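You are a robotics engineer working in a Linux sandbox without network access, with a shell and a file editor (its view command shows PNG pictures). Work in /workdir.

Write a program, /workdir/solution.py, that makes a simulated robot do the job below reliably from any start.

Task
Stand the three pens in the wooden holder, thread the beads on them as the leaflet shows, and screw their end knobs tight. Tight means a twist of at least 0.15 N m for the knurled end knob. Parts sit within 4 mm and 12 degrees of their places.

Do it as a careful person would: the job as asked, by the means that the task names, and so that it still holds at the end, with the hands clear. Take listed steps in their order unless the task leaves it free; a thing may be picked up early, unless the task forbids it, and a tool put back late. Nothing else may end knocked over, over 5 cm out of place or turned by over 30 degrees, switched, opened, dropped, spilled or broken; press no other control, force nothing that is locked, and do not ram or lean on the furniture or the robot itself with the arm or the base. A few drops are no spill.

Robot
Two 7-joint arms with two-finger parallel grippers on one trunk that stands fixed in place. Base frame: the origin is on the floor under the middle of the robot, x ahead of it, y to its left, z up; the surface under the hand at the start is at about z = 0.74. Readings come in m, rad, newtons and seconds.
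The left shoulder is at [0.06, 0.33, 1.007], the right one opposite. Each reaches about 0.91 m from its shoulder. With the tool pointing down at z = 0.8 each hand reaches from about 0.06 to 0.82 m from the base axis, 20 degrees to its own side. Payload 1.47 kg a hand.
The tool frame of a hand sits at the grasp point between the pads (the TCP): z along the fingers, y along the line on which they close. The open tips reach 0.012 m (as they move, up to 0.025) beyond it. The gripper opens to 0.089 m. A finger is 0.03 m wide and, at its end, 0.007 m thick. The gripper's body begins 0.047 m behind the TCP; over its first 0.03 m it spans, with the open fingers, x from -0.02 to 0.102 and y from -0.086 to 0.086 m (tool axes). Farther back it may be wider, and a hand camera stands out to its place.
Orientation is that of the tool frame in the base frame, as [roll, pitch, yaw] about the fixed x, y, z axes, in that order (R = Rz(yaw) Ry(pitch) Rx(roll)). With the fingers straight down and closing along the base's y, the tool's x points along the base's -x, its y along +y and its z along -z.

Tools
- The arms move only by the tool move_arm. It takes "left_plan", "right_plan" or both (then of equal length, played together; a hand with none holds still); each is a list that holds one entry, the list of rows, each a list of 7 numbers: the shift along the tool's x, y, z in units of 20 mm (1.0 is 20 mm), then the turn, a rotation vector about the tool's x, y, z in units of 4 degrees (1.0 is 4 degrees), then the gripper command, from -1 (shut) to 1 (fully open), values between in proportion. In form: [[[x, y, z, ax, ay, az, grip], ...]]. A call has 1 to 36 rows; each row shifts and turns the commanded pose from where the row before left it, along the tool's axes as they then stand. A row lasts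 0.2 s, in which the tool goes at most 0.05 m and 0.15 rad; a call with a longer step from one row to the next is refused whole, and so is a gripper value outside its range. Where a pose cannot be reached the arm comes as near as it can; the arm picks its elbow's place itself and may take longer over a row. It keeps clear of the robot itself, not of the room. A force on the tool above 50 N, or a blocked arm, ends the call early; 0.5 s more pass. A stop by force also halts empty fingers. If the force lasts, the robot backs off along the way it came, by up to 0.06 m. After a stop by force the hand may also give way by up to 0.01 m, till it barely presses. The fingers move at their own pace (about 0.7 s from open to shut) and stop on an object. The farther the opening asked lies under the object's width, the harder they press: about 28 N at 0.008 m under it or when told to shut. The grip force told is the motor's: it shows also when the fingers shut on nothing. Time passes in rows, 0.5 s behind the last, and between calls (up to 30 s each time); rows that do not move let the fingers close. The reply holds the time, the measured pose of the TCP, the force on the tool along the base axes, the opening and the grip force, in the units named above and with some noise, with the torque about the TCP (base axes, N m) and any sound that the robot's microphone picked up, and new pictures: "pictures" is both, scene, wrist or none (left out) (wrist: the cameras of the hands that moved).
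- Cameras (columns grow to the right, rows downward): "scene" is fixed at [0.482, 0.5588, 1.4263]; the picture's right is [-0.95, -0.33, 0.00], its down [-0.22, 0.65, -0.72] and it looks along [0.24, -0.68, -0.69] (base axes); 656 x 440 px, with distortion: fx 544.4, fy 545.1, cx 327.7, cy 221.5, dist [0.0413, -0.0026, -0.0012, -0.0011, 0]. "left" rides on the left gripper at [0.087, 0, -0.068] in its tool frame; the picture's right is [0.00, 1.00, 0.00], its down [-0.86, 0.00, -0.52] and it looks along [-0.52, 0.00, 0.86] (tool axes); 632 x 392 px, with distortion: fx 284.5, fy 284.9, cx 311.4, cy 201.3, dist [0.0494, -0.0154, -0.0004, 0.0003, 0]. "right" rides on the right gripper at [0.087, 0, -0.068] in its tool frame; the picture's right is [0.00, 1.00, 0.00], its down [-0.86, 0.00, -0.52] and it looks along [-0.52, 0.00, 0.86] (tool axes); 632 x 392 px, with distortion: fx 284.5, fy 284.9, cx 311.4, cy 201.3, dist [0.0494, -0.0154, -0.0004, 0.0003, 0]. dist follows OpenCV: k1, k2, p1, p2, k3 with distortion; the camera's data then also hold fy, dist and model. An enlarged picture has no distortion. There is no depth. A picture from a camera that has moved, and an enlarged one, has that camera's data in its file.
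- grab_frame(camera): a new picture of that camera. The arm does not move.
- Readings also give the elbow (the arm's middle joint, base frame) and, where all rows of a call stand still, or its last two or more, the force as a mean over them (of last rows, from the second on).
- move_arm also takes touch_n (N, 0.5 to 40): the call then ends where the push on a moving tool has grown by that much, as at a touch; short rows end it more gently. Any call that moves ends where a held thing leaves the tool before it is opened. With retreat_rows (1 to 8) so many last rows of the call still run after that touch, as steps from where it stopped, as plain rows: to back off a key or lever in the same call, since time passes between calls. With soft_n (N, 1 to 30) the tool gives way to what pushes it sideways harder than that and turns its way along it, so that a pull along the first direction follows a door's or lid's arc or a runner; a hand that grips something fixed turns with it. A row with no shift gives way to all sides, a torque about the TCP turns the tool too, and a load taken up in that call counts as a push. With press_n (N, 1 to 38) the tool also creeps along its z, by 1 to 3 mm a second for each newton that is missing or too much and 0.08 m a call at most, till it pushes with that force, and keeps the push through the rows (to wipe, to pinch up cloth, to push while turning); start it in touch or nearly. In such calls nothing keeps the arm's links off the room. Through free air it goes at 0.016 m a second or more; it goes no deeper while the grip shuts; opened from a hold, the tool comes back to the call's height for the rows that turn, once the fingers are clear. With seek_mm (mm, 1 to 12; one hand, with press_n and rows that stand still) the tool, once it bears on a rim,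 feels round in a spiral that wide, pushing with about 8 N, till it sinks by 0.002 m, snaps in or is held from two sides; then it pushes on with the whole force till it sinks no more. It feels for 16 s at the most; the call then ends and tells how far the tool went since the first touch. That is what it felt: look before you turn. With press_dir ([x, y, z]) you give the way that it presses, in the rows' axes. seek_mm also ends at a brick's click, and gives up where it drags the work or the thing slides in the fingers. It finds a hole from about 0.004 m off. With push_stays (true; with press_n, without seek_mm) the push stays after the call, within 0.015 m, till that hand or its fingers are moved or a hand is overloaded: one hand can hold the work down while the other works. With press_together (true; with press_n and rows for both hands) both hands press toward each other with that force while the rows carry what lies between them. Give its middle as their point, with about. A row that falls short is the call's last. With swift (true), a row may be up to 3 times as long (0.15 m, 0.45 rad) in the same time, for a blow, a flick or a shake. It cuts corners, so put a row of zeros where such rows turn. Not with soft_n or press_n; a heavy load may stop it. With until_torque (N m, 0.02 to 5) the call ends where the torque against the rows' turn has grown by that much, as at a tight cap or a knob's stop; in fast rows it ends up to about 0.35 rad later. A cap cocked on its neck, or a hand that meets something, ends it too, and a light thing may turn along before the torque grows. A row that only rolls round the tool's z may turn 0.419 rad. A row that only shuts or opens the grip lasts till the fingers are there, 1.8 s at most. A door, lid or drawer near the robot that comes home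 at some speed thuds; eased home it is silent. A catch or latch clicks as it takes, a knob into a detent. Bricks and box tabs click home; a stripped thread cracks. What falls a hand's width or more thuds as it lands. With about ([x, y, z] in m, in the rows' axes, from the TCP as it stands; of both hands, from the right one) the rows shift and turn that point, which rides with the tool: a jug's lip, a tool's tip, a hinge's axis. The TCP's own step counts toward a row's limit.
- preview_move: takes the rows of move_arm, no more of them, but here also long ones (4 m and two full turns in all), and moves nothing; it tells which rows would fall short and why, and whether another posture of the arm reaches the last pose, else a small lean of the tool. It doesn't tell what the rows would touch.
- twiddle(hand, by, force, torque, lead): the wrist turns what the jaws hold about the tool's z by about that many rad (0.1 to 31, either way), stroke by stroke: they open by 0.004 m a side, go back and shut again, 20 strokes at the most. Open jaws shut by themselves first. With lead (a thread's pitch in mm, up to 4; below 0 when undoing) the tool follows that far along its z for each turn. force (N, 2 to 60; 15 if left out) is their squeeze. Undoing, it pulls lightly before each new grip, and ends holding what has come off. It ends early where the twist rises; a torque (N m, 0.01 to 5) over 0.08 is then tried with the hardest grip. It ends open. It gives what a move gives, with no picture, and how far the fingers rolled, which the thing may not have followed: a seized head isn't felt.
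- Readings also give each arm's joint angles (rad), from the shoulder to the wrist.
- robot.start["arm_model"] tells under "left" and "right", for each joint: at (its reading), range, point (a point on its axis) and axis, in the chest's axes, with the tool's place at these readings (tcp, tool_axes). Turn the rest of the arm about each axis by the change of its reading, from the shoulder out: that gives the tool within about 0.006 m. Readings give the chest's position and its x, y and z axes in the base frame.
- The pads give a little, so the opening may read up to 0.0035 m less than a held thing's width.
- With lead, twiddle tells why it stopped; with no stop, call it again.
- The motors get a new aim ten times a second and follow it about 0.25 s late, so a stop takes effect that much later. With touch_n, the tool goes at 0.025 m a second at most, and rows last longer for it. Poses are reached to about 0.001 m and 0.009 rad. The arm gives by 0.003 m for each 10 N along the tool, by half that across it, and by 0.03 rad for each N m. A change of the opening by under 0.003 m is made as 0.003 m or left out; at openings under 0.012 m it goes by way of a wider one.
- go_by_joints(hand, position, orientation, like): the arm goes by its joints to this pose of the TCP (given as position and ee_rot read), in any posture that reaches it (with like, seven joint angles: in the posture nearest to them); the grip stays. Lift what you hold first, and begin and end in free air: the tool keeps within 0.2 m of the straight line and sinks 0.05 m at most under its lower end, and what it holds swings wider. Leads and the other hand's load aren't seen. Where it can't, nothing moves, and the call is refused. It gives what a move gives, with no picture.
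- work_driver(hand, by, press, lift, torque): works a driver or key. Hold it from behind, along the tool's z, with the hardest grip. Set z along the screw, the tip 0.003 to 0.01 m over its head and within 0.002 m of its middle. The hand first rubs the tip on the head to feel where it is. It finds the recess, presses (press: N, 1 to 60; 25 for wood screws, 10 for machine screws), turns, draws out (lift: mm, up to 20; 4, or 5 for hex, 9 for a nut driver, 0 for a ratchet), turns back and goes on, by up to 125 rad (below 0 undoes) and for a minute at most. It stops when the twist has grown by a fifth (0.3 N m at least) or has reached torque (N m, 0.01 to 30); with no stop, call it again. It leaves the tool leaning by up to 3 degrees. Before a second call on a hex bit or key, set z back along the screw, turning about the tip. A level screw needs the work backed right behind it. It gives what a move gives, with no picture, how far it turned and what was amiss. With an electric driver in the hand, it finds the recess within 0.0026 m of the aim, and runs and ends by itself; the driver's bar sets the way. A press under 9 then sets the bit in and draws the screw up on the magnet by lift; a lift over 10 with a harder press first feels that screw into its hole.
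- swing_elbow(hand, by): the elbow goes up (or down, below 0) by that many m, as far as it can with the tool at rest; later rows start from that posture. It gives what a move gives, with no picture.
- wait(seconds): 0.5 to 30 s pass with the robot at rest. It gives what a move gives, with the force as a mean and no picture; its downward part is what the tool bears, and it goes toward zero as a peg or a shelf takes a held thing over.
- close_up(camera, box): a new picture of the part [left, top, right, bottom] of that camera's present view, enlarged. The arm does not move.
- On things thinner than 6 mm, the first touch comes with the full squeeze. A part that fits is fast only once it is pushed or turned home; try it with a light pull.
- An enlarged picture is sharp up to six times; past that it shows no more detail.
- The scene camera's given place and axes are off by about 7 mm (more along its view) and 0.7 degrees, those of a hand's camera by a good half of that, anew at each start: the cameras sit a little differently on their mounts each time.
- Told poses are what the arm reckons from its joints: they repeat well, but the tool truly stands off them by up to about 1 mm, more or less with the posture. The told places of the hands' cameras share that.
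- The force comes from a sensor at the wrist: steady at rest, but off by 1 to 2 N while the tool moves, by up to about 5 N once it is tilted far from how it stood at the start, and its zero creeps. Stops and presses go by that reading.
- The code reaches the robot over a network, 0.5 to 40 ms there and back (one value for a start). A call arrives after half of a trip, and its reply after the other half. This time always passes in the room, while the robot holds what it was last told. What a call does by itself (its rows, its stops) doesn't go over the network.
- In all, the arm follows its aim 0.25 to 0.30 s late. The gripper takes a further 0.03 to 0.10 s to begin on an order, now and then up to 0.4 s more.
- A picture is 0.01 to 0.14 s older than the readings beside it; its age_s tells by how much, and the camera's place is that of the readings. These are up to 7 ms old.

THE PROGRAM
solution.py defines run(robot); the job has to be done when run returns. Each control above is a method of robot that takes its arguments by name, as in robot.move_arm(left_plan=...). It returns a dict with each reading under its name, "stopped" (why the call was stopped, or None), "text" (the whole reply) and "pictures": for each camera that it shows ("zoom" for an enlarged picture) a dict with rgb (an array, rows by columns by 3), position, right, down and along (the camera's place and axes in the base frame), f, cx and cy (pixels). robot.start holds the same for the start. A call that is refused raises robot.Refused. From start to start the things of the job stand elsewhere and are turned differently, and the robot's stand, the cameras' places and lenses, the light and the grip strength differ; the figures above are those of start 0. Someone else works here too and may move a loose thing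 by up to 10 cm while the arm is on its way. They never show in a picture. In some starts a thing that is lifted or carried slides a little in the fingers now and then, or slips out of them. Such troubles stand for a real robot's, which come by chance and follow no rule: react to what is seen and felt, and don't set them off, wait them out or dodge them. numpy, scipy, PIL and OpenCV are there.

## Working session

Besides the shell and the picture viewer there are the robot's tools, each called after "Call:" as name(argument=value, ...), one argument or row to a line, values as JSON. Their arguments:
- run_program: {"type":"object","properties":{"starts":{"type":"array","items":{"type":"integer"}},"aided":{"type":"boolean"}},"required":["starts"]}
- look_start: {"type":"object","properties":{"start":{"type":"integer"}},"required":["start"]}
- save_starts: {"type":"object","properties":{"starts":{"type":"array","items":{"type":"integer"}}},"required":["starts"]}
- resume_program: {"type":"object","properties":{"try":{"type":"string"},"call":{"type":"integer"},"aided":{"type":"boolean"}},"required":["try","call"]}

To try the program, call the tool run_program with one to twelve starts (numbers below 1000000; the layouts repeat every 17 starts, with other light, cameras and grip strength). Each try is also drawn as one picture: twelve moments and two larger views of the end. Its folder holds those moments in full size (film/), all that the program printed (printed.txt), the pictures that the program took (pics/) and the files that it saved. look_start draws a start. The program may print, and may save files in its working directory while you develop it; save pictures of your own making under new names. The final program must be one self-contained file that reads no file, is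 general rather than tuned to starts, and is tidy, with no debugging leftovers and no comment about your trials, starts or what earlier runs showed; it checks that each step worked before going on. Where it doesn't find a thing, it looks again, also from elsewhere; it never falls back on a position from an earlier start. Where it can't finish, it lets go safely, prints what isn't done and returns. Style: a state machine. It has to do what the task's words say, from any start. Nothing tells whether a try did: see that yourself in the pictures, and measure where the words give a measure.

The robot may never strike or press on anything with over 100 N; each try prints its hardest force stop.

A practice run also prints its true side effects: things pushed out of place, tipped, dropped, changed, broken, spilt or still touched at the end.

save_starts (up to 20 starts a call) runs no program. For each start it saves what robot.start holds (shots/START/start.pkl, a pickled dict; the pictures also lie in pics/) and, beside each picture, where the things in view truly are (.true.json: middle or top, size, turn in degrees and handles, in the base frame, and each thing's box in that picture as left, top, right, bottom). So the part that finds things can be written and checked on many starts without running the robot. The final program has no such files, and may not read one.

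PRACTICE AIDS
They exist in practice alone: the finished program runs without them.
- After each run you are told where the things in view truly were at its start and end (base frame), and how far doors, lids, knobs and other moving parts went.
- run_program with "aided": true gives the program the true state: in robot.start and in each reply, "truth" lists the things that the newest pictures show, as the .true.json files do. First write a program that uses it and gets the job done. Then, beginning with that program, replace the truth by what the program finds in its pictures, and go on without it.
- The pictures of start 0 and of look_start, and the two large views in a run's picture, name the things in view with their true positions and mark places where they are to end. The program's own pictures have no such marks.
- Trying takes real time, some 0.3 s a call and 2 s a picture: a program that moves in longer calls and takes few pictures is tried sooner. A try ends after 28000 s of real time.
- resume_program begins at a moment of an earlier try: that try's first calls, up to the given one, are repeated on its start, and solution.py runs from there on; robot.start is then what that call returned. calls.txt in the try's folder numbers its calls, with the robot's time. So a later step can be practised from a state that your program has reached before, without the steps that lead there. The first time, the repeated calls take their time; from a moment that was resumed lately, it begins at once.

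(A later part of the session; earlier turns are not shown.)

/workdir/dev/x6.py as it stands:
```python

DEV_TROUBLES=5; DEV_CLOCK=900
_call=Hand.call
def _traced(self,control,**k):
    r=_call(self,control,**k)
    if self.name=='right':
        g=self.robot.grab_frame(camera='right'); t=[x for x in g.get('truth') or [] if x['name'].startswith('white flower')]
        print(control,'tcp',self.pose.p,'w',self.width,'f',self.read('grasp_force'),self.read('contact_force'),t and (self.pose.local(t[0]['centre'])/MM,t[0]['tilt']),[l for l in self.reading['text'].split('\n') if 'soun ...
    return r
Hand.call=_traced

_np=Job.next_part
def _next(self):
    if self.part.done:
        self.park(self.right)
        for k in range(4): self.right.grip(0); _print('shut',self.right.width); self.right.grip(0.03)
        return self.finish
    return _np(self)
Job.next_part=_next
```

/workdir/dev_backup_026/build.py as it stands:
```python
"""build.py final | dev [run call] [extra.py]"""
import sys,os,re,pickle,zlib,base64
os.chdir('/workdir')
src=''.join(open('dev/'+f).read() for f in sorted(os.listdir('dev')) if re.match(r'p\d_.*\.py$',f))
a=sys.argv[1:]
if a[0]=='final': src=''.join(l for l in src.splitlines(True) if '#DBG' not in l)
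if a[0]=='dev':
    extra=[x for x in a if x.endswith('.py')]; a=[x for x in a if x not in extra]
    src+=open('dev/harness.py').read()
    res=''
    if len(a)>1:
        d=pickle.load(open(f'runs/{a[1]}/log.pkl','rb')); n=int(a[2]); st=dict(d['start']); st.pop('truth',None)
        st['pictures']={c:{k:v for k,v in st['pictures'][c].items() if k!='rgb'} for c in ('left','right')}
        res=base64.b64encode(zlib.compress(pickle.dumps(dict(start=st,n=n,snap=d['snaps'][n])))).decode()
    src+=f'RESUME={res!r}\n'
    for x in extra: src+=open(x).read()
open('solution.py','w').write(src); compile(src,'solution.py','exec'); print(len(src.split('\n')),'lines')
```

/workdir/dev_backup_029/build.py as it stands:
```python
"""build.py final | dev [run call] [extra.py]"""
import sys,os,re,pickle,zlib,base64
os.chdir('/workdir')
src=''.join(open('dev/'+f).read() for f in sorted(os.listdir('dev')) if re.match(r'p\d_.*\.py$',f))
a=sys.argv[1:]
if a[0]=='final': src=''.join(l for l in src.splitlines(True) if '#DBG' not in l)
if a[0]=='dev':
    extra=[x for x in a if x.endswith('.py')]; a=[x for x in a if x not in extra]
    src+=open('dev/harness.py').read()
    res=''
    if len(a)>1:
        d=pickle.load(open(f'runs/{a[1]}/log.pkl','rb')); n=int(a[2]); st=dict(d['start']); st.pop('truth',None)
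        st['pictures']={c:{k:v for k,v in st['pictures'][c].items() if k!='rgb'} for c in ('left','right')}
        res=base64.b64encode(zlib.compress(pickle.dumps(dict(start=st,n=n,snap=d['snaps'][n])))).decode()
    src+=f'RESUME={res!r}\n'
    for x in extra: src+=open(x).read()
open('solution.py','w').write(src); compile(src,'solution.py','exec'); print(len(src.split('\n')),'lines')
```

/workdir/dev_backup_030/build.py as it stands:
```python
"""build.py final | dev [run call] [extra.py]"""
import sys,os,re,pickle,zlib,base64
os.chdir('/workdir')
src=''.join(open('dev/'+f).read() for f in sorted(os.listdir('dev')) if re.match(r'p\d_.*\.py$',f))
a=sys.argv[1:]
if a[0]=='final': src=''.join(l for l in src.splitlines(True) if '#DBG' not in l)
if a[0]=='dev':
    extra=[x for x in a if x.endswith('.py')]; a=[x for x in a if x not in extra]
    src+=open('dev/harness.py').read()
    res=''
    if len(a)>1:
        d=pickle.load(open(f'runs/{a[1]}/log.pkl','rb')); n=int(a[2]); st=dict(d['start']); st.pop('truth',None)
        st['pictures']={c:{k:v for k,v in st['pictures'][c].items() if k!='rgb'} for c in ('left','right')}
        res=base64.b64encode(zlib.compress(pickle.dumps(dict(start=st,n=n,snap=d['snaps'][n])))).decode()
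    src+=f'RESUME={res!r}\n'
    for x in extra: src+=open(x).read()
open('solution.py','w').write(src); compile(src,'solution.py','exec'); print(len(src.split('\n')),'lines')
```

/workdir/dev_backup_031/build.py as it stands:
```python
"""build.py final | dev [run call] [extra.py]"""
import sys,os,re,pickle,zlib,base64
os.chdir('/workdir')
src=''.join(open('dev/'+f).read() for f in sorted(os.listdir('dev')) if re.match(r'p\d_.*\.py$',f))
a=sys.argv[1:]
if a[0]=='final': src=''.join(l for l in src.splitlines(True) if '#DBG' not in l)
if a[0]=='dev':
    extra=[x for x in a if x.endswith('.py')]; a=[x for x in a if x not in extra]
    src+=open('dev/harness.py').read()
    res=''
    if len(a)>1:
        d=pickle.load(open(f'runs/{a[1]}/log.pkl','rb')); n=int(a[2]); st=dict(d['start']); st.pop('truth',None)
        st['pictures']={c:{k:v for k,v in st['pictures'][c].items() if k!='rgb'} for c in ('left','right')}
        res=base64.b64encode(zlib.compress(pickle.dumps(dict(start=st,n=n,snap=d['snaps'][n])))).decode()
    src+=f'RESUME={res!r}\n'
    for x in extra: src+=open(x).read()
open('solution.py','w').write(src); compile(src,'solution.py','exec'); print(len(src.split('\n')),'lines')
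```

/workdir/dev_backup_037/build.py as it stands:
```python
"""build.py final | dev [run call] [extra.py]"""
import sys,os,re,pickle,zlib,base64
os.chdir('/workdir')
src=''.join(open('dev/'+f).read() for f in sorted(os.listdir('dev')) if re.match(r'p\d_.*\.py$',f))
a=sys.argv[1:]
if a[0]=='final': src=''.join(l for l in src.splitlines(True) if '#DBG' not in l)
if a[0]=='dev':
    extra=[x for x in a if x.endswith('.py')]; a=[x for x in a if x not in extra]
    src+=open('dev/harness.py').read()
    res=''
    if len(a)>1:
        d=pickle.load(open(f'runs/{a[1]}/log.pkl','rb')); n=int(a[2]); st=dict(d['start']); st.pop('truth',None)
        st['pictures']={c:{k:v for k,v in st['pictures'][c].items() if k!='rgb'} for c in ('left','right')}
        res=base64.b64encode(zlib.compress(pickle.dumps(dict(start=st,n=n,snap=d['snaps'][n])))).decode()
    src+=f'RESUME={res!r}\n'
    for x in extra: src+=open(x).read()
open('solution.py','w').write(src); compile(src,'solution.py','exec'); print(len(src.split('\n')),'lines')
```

Call:
resume_program(
  try="038_start12",
  call=529,
  aided=true,
)

```text
start 12: the program ran to its end; ended at 846 s after 66 calls; force stops 0; side effects: none; picture: runs/044_start12/film.png
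truly, at the start (base frame, m): wooden pen holder middle [0.779, -0.081, 0.761], turned -130.0 degrees; pink bead pen middle [0.754, 0.135, 0.758], turned -3.0 degrees; white round bead middle [0.709, -0.318, 0.752], turned -86.0 degrees; red flower bead middle [0.642, -0.231, 0.752], turned -86.0 degrees; yellow round bead middle [0.773, -0.359, 0.752], turned -86.0 degrees; teal bead pen middle [0.751, 0.079, 0.758], turned -3.0 degrees; orange round bead middle [0.653, -0.368, 0.752], turned -86.0 degrees; white flower bead middle [0.765, -0.268, 0.752], turned -86.0 degrees; blue round bead middle [0.702, -0.226, 0.752], turned -86.0 degrees; purple bead pen middle [0.757, 0.191, 0.758], turned -3.0 degrees; green round bead middle [0.646, -0.276, 0.752], turned -86.0 degrees; yellow flower bead middle [0.713, -0.364, 0.752], turned -86.0 degrees; pink round bead middle [0.762, -0.221, 0.752], turned -86.0 degrees; knurled end knob middle [0.655, 0.196, 0.752], turned 87.0 degrees; knurled end knob middle [0.652, 0.14, 0.752], turned 87.0 degrees; knurled end knob middle [0.649, 0.084, 0.752], turned 87.0 degrees
truly, at the end (base frame, m): wooden pen holder middle [0.415, 0.02, 0.761], turned -164.0 degrees; pink bead pen middle [0.47, 0.036, 0.816], turned -44.0 degrees; white round bead middle [0.47, 0.036, 0.84], turned 97.0 degrees; red flower bead middle [0.47, 0.037, 0.856], turned 107.0 degrees; yellow round bead middle [0.772, -0.358, 0.752], turned -85.0 degrees; teal bead pen middle [0.416, 0.02, 0.816], turned -105.0 degrees; orange round bead middle [0.416, 0.02, 0.84], turned 121.0 degrees; white flower bead middle [0.417, 0.02, 0.856], turned 106.0 degrees; blue round bead middle [0.702, -0.225, 0.752], turned -85.0 degrees; purple bead pen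 middle [0.362, 0.004, 0.816], turned -44.0 degrees; green round bead middle [0.362, 0.004, 0.84], turned -10.0 degrees; yellow flower bead middle [0.713, -0.364, 0.752], turned -85.0 degrees; pink round bead middle [0.762, -0.221, 0.752], turned -85.0 degrees; knurled end knob middle [0.655, 0.196, 0.752], turned 87.0 degrees; knurled end knob middle [0.652, 0.14, 0.752], turned 87.0 degrees; knurled end knob middle [0.649, 0.084, 0.752], turned 87.0 degrees
shut 0.0
shut 0.0
shut 0.0
shut 0.0
Not done: yellow flower bead; yellow round bead; blue round bead; pink round bead; knob of the pink pen; knob of the teal pen; knob of the purple pen. [589 finish white flower bead t=840]
```

```bash
cd /workdir; grep -v "candidate\|tint" runs/044_start12/dbg.txt | cut -c1-190 | head -60
```

```text
== 530 find_part white flower bead t=795
move_arm tcp [ 0.377 -0.134  0.96 ] w 0.0198 f 0.0 [-0.4, 0.3, 1.3] (array([-23.758, 141.127, 210.187]), 0) []
== 534 pick_turned white flower bead t=798
move_arm tcp [ 0.352 -0.287  0.936] w 0.0301 f 0.0 [-0.5, 0.4, 1.3] (array([ 60.273,   0.489, 188.827]), 0) []
   part [ 0.119 -0.155 -0.541] [ 411.831 -271.261  748.217] [-0.003  0.001  1.   ] 0.93
   grasp right 16 [ 0.     0.    18.484] [ 0.  0. -1.]
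move_arm tcp [ 0.412 -0.272  0.79 ] w 0.0301 f 0.0 [-0.5, 0.4, 1.3] (array([-1.211, -1.459, 41.695]), 0) []
   part [0.163 0.006 0.024] [ 411.995 -271.255  748.241] [-0.005  0.     1.   ] 0.82
move_arm tcp [ 0.412 -0.271  0.783] w 0.0301 f 0.1 [-0.5, 0.2, 1.5] (array([-1.584, -0.426, 35.294]), 0) []
move_arm tcp [ 0.412 -0.271  0.766] w 0.0301 f 0.0 [0.0, 0.1, 1.6] (array([-1.033, -0.282, 17.896]), 0) []
move_arm tcp [ 0.412 -0.271  0.766] w 0.0221 f 28.3 [-0.4, 0.0, 1.7] (array([-1.033, -0.282, 17.896]), 0) []
move_arm tcp [ 0.412 -0.271  0.804] w 0.0221 f 27.8 [-0.7, 0.4, 1.3] (array([-0.226, -0.151, 17.401]), 0) []
== 548 thread_bead white flower bead t=810
move_arm tcp [0.348 0.004 0.94 ] w 0.0221 f 27.6 [-0.8, 0.3, 1.2] (array([-0.818, -0.721, 17.896]), 0) []
   rod [ 0.039 -0.849  0.005] {'edge': 0.98, 'rod': 0.98, 'top': 0.65}
   held [ 0.168  0.055 17.086] [-0.303  0.    17.84 ] [ 0.01  -0.002 -1.   ] 0.67 0.0221
move_arm tcp [0.417 0.02  0.919] w 0.0221 f 28.5 [-0.1, 0.2, 1.2] (array([-1.076, -0.206, 17.295]), 0) []
   held [ 0.041  0.032 17.189] [-0.322  0.062 17.554] [ 0.009 -0.002 -1.   ] 0.66 0.0221
move_arm tcp [0.416 0.02  0.915] w 0.0221 f 28.0 [-0.3, 0.5, 1.4] (array([-0.431,  0.117, 17.598]), 0) []
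   miss [0.119 0.121 3.081]
move_arm tcp [0.417 0.02  0.905] w 0.0221 f 28.3 [-0.3, 0.1, 1.8] (array([-0.89 , -0.153, 18.596]), 0) []
move_arm tcp [0.416 0.02  0.876] w 0.0221 f 27.7 [-0.9, 0.2, 1.5] (array([-0.68 ,  0.255, 17.897]), 0) []
move_arm tcp [0.417 0.021 0.874] w 0.0221 f 28.3 [-0.5, 0.4, 1.9] (array([-0.9  , -0.432, 17.896]), 0) []
   home stopped in row 5 (ri [ 0.758 -0.128  0.386] [-0.5, 0.4, 1.9]
move_arm tcp [0.417 0.021 0.874] w 0.0339 f 0.1 [-0.3, 0.6, 1.2] (array([-0.116,  0.831, 17.799]), 1) []
move_arm tcp [0.417 0.02  0.935] w 0.0339 f 0.1 [-0.4, 0.3, 1.3] (array([-0.286,  0.376, 79.099]), 1) []
   threaded [ 1.371 -0.83   0.785] 0.71 {'bore': 0.54, 'mouth': 0.9, 'rim': 0.94}
move_arm tcp [0.417 0.02  0.99 ] w 0.0339 f 0.1 [-0.4, 0.4, 1.4] (array([ -1.013,   0.165, 133.997]), 1) []
go_by_joints tcp [ 0.55 -0.3   0.99] w 0.0339 f 0.1 [-0.4, 0.6, 1.1] (array([  -8.918, -346.177,  135.053]), 1) []
   swing right [ 0.3  0.1  0.4  1.9 -0.   1.2  0.5] [-0.  -0.1  0.1  2.1  0.1  1.  -0.4] [0.095, -0.3282, 1.3029] [-0.3 -0.3  0. ]
move_arm tcp [ 0.55 -0.3   0.99] w 0.0 f 22.4 [-0.3, 0.2, 1.3] (array([  -8.904, -345.856,  135.026]), 1) []
move_arm tcp [ 0.55 -0.3   0.99] w 0.0301 f 0.1 [-0.4, 0.1, 1.2] (array([  -8.904, -345.856,  135.026]), 1) []
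move_arm tcp [ 0.55 -0.3   0.99] w 0.0 f 23.0 [-0.5, 0.4, 1.2] (array([  -8.904, -345.856,  135.026]), 1) []
move_arm tcp [ 0.55 -0.3   0.99] w 0.0301 f 0.2 [-0.4, 0.2, 1.1] (array([  -8.904, -345.856,  135.026]), 1) []
move_arm tcp [ 0.55 -0.3   0.99] w 0.0 f 22.8 [-0.5, 0.4, 1.1] (array([  -8.904, -345.856,  135.026]), 1) []
move_arm tcp [ 0.55 -0.3   0.99] w 0.0301 f 0.0 [-0.6, 0.1, 1.3] (array([  -8.904, -345.856,  135.026]), 1) []
move_arm tcp [ 0.55 -0.3   0.99] w 0.0 f 22.9 [-0.4, 0.5, 1.1] (array([  -8.863, -345.947,  135.033]), 1) []
move_arm tcp [ 0.55 -0.3   0.99] w 0.0301 f 0.0 [-0.5, 0.3, 1.2] (array([  -8.863, -345.947,  135.033]), 1) []
== 589 finish white flower bead t=840
   swing left [ 0.  -0.1  0.   2.1  0.1  0.9 -0.4] [ 0.2  0.2  0.   1.7  0.   1.  -0.2] [0.1791, 0.307, 1.2791] [-0.1  0.2  0.1]
move_arm tcp [ 0.55 -0.3   0.99] w 0.0301 f 0.1 [-0.4, 0.3, 1.2] (array([  -8.863, -345.947,  135.033]), 1) []
go_by_joints tcp [ 0.63 -0.2   0.99] w 0.0301 f 0.1 [0.0, 0.3, 1.0] (array([-121.459, -288.969,  115.368]), 1) []
   swing right [-0.  -0.1  0.1  2.1  0.1  1.  -0.4] [ 0.2  0.2  0.   1.7  0.   1.  -0.2] [0.1799, -0.307, 1.278] [ 0.1  0.4 -0.1]
Not done: yellow flower bead; yellow round bead; blue round bead; pink round bead; knob of the pink pen; knob of the teal pen; knob of the purple pen.
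margins {'left elbow': (0.328, 530, ''), 'left': (1.07, 'q4', 590, 'finish/park'), 'right elbow': (0.341, 535, 'pick_turned/travel'), 'right': (0.49, 'q4', 535, 'pick_turned/travel')} t 845.
```

```bash
cd /workdir; sed -i 's/for k in range(4): self.right.grip(0)/for k in range(0): self.right.grip(0)/; s/DEV_CLOCK=900/DEV_CLOCK=1000/' dev/x6.py; python dev/build.py dev 038_start12 544 dev/x6.py
```

```text
2195 lines
```

Call:
resume_program(
  try="038_start12",
  call=544,
  aided=true,
)

```text
start 12: the program ran to its end; ended at 871 s after 70 calls; force stops 0; side effects: none; picture: runs/045_start12/film.png
truly, at the start (base frame, m): wooden pen holder middle [0.779, -0.081, 0.761], turned -130.0 degrees; pink bead pen middle [0.754, 0.135, 0.758], turned -3.0 degrees; white round bead middle [0.709, -0.318, 0.752], turned -86.0 degrees; red flower bead middle [0.642, -0.231, 0.752], turned -86.0 degrees; yellow round bead middle [0.773, -0.359, 0.752], turned -86.0 degrees; teal bead pen middle [0.751, 0.079, 0.758], turned -3.0 degrees; orange round bead middle [0.653, -0.368, 0.752], turned -86.0 degrees; white flower bead middle [0.765, -0.268, 0.752], turned -86.0 degrees; blue round bead middle [0.702, -0.226, 0.752], turned -86.0 degrees; purple bead pen middle [0.757, 0.191, 0.758], turned -3.0 degrees; green round bead middle [0.646, -0.276, 0.752], turned -86.0 degrees; yellow flower bead middle [0.713, -0.364, 0.752], turned -86.0 degrees; pink round bead middle [0.762, -0.221, 0.752], turned -86.0 degrees; knurled end knob middle [0.655, 0.196, 0.752], turned 87.0 degrees; knurled end knob middle [0.652, 0.14, 0.752], turned 87.0 degrees; knurled end knob middle [0.649, 0.084, 0.752], turned 87.0 degrees
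truly, at the end (base frame, m): wooden pen holder middle [0.415, 0.02, 0.761], turned -164.0 degrees; pink bead pen middle [0.47, 0.036, 0.816], turned -44.0 degrees; white round bead middle [0.47, 0.036, 0.84], turned 97.0 degrees; red flower bead middle [0.47, 0.037, 0.856], turned 107.0 degrees; yellow round bead middle [0.772, -0.358, 0.752], turned -85.0 degrees; teal bead pen middle [0.415, 0.02, 0.816], turned -105.0 degrees; orange round bead middle [0.416, 0.02, 0.84], turned 121.0 degrees; white flower bead middle [0.415, 0.02, 0.856], turned 106.0 degrees; blue round bead middle [0.702, -0.225, 0.752], turned -85.0 degrees; purple bead pen middle [0.362, 0.004, 0.816], turned -44.0 degrees; green round bead middle [0.362, 0.004, 0.84], turned -10.0 degrees; yellow flower bead middle [0.713, -0.364, 0.752], turned -85.0 degrees; pink round bead middle [0.762, -0.221, 0.752], turned -85.0 degrees; knurled end knob middle [0.655, 0.196, 0.752], turned 87.0 degrees; knurled end knob middle [0.652, 0.14, 0.752], turned 87.0 degrees; knurled end knob middle [0.649, 0.084, 0.752], turned 87.0 degrees
Not done: yellow flower bead; yellow round bead; blue round bead; pink round bead; knob of the pink pen; knob of the teal pen; knob of the purple pen. [608 finish white flower bead t=866]
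```

```bash
cd /workdir; grep -v "candidate\|tint\|swing" runs/045_start12/dbg.txt | cut -c1-150 | head -24
```

```text
== 545 recover white flower bead t=814
move_arm tcp [0.348 0.004 0.939] w 0.0221 f 27.8 [-0.4, 0.4, 1.6] (array([-0.655, -0.355, 18.399]), 0) []
move_arm tcp [0.348 0.003 0.99 ] w 0.0221 f 28.1 [-0.6, 0.0, 1.2] (array([ 0.033, -0.576, 17.601]), 0) []
go_by_joints tcp [ 0.55 -0.3   0.99] w 0.0221 f 28.2 [-0.5, 0.2, 1.4] (array([ 0.483, -0.575, 18.146]), 10) []
== 552 lay_down white flower bead t=820
move_arm tcp [ 0.349 -0.309  1.002] w 0.0221 f 28.1 [-0.4, 0.3, 1.4] (array([-0.226, -0.066, 17.836]), 10) []
   spot [ 0. -0.  0.] 0.0 0.041065004
move_arm tcp [ 0.37  -0.138  0.816] w 0.0221 f 28.1 [-0.2, -0.3, 1.2] (array([-0.46 , -0.183, 17.598]), 0) []
move_arm tcp [ 0.371 -0.139  0.766] w 0.0221 f 27.9 [-1.2, 0.1, 3.5] (array([ 0.099, -0.5  , 17.903]), 0) []
move_arm tcp [ 0.371 -0.139  0.765] w 0.0381 f 0.0 [-0.4, 0.2, 1.5] (array([ 0.099, -0.561, 16.998]), 0) []
move_arm tcp [ 0.371 -0.138  0.795] w 0.0381 f 0.1 [-0.7, 0.1, 1.4] (array([ 0.299, -0.571, 47.498]), 0) []
move_arm tcp [ 0.371 -0.138  0.815] w 0.0381 f 0.0 [-0.3, 0.2, 1.1] (array([ 0.099, -0.641, 66.998]), 0) []
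== 565 find_part white flower bead t=834
move_arm tcp [ 0.377 -0.14   0.961] w 0.0198 f 0.0 [-0.4, 0.3, 1.3] (array([-23.257,  -3.923, 211.388]), 0) []
== 569 pick_turned white flower bead t=836
move_arm tcp [ 0.31  -0.138  0.802] w 0.0301 f 0.0 [-0.4, 0.0, 1.6] (array([60.926,  0.355, 54.805]), 0) []
   part [-0.077  0.239 -0.636] [ 371.258 -138.401  748.488] [0.002 0.    1.   ] 0.91
   grasp right 0 [ 0.     0.    18.457] [ 0.  0. -1.]
move_arm tcp [ 0.372 -0.138  0.791] w 0.0301 f 0.1 [-0.7, 0.2, 1.3] (array([-1.171, -0.334, 42.996]), 0) []
   part [ 0.108 -0.217 -0.023] [ 371.366 -138.618  748.465] [-0.003  0.003  1.   ] 0.85
move_arm tcp [ 0.371 -0.138  0.784] w 0.0301 f 0.1 [-0.4, 0.1, 1.6] (array([ 0.229, -0.385, 35.701]), 0) []
move_arm tcp [ 0.371 -0.138  0.766] w 0.0301 f 0.0 [-0.4, 0.1, 1.5] (array([-0.136, -0.393, 18.4  ]), 0) []
move_arm tcp [ 0.371 -0.138  0.766] w 0.0221 f 27.9 [-0.9, -0.1, 1.4] (array([-0.04 , -0.411, 18.4  ]), 0) []
move_arm tcp [ 0.371 -0.138  0.805] w 0.0221 f 27.6 [-0.3, 0.1, 1.4] (array([-0.127, -0.069, 18.401]), 0) []
```

```bash
cd /workdir; python dev/build.py final; python dev/lint.py; grep -c DBG solution.py; rm -rf dev_backup_046; cp -r dev dev_backup_046
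```

```text
2052 lines
once: ['__mul__']
attr never read: []
unused in hole_outline {'eye'}
unused in holder_outline {'eye'}
["print(f'Trouble: {trouble}.')", "print(f'Trouble: {trouble}.')", "print(f'Trouble: {trouble}.')", "print('Not done: ' + '; '.join(left_over) + '.' if left_over else 'All three pens are done.')"]
0
```

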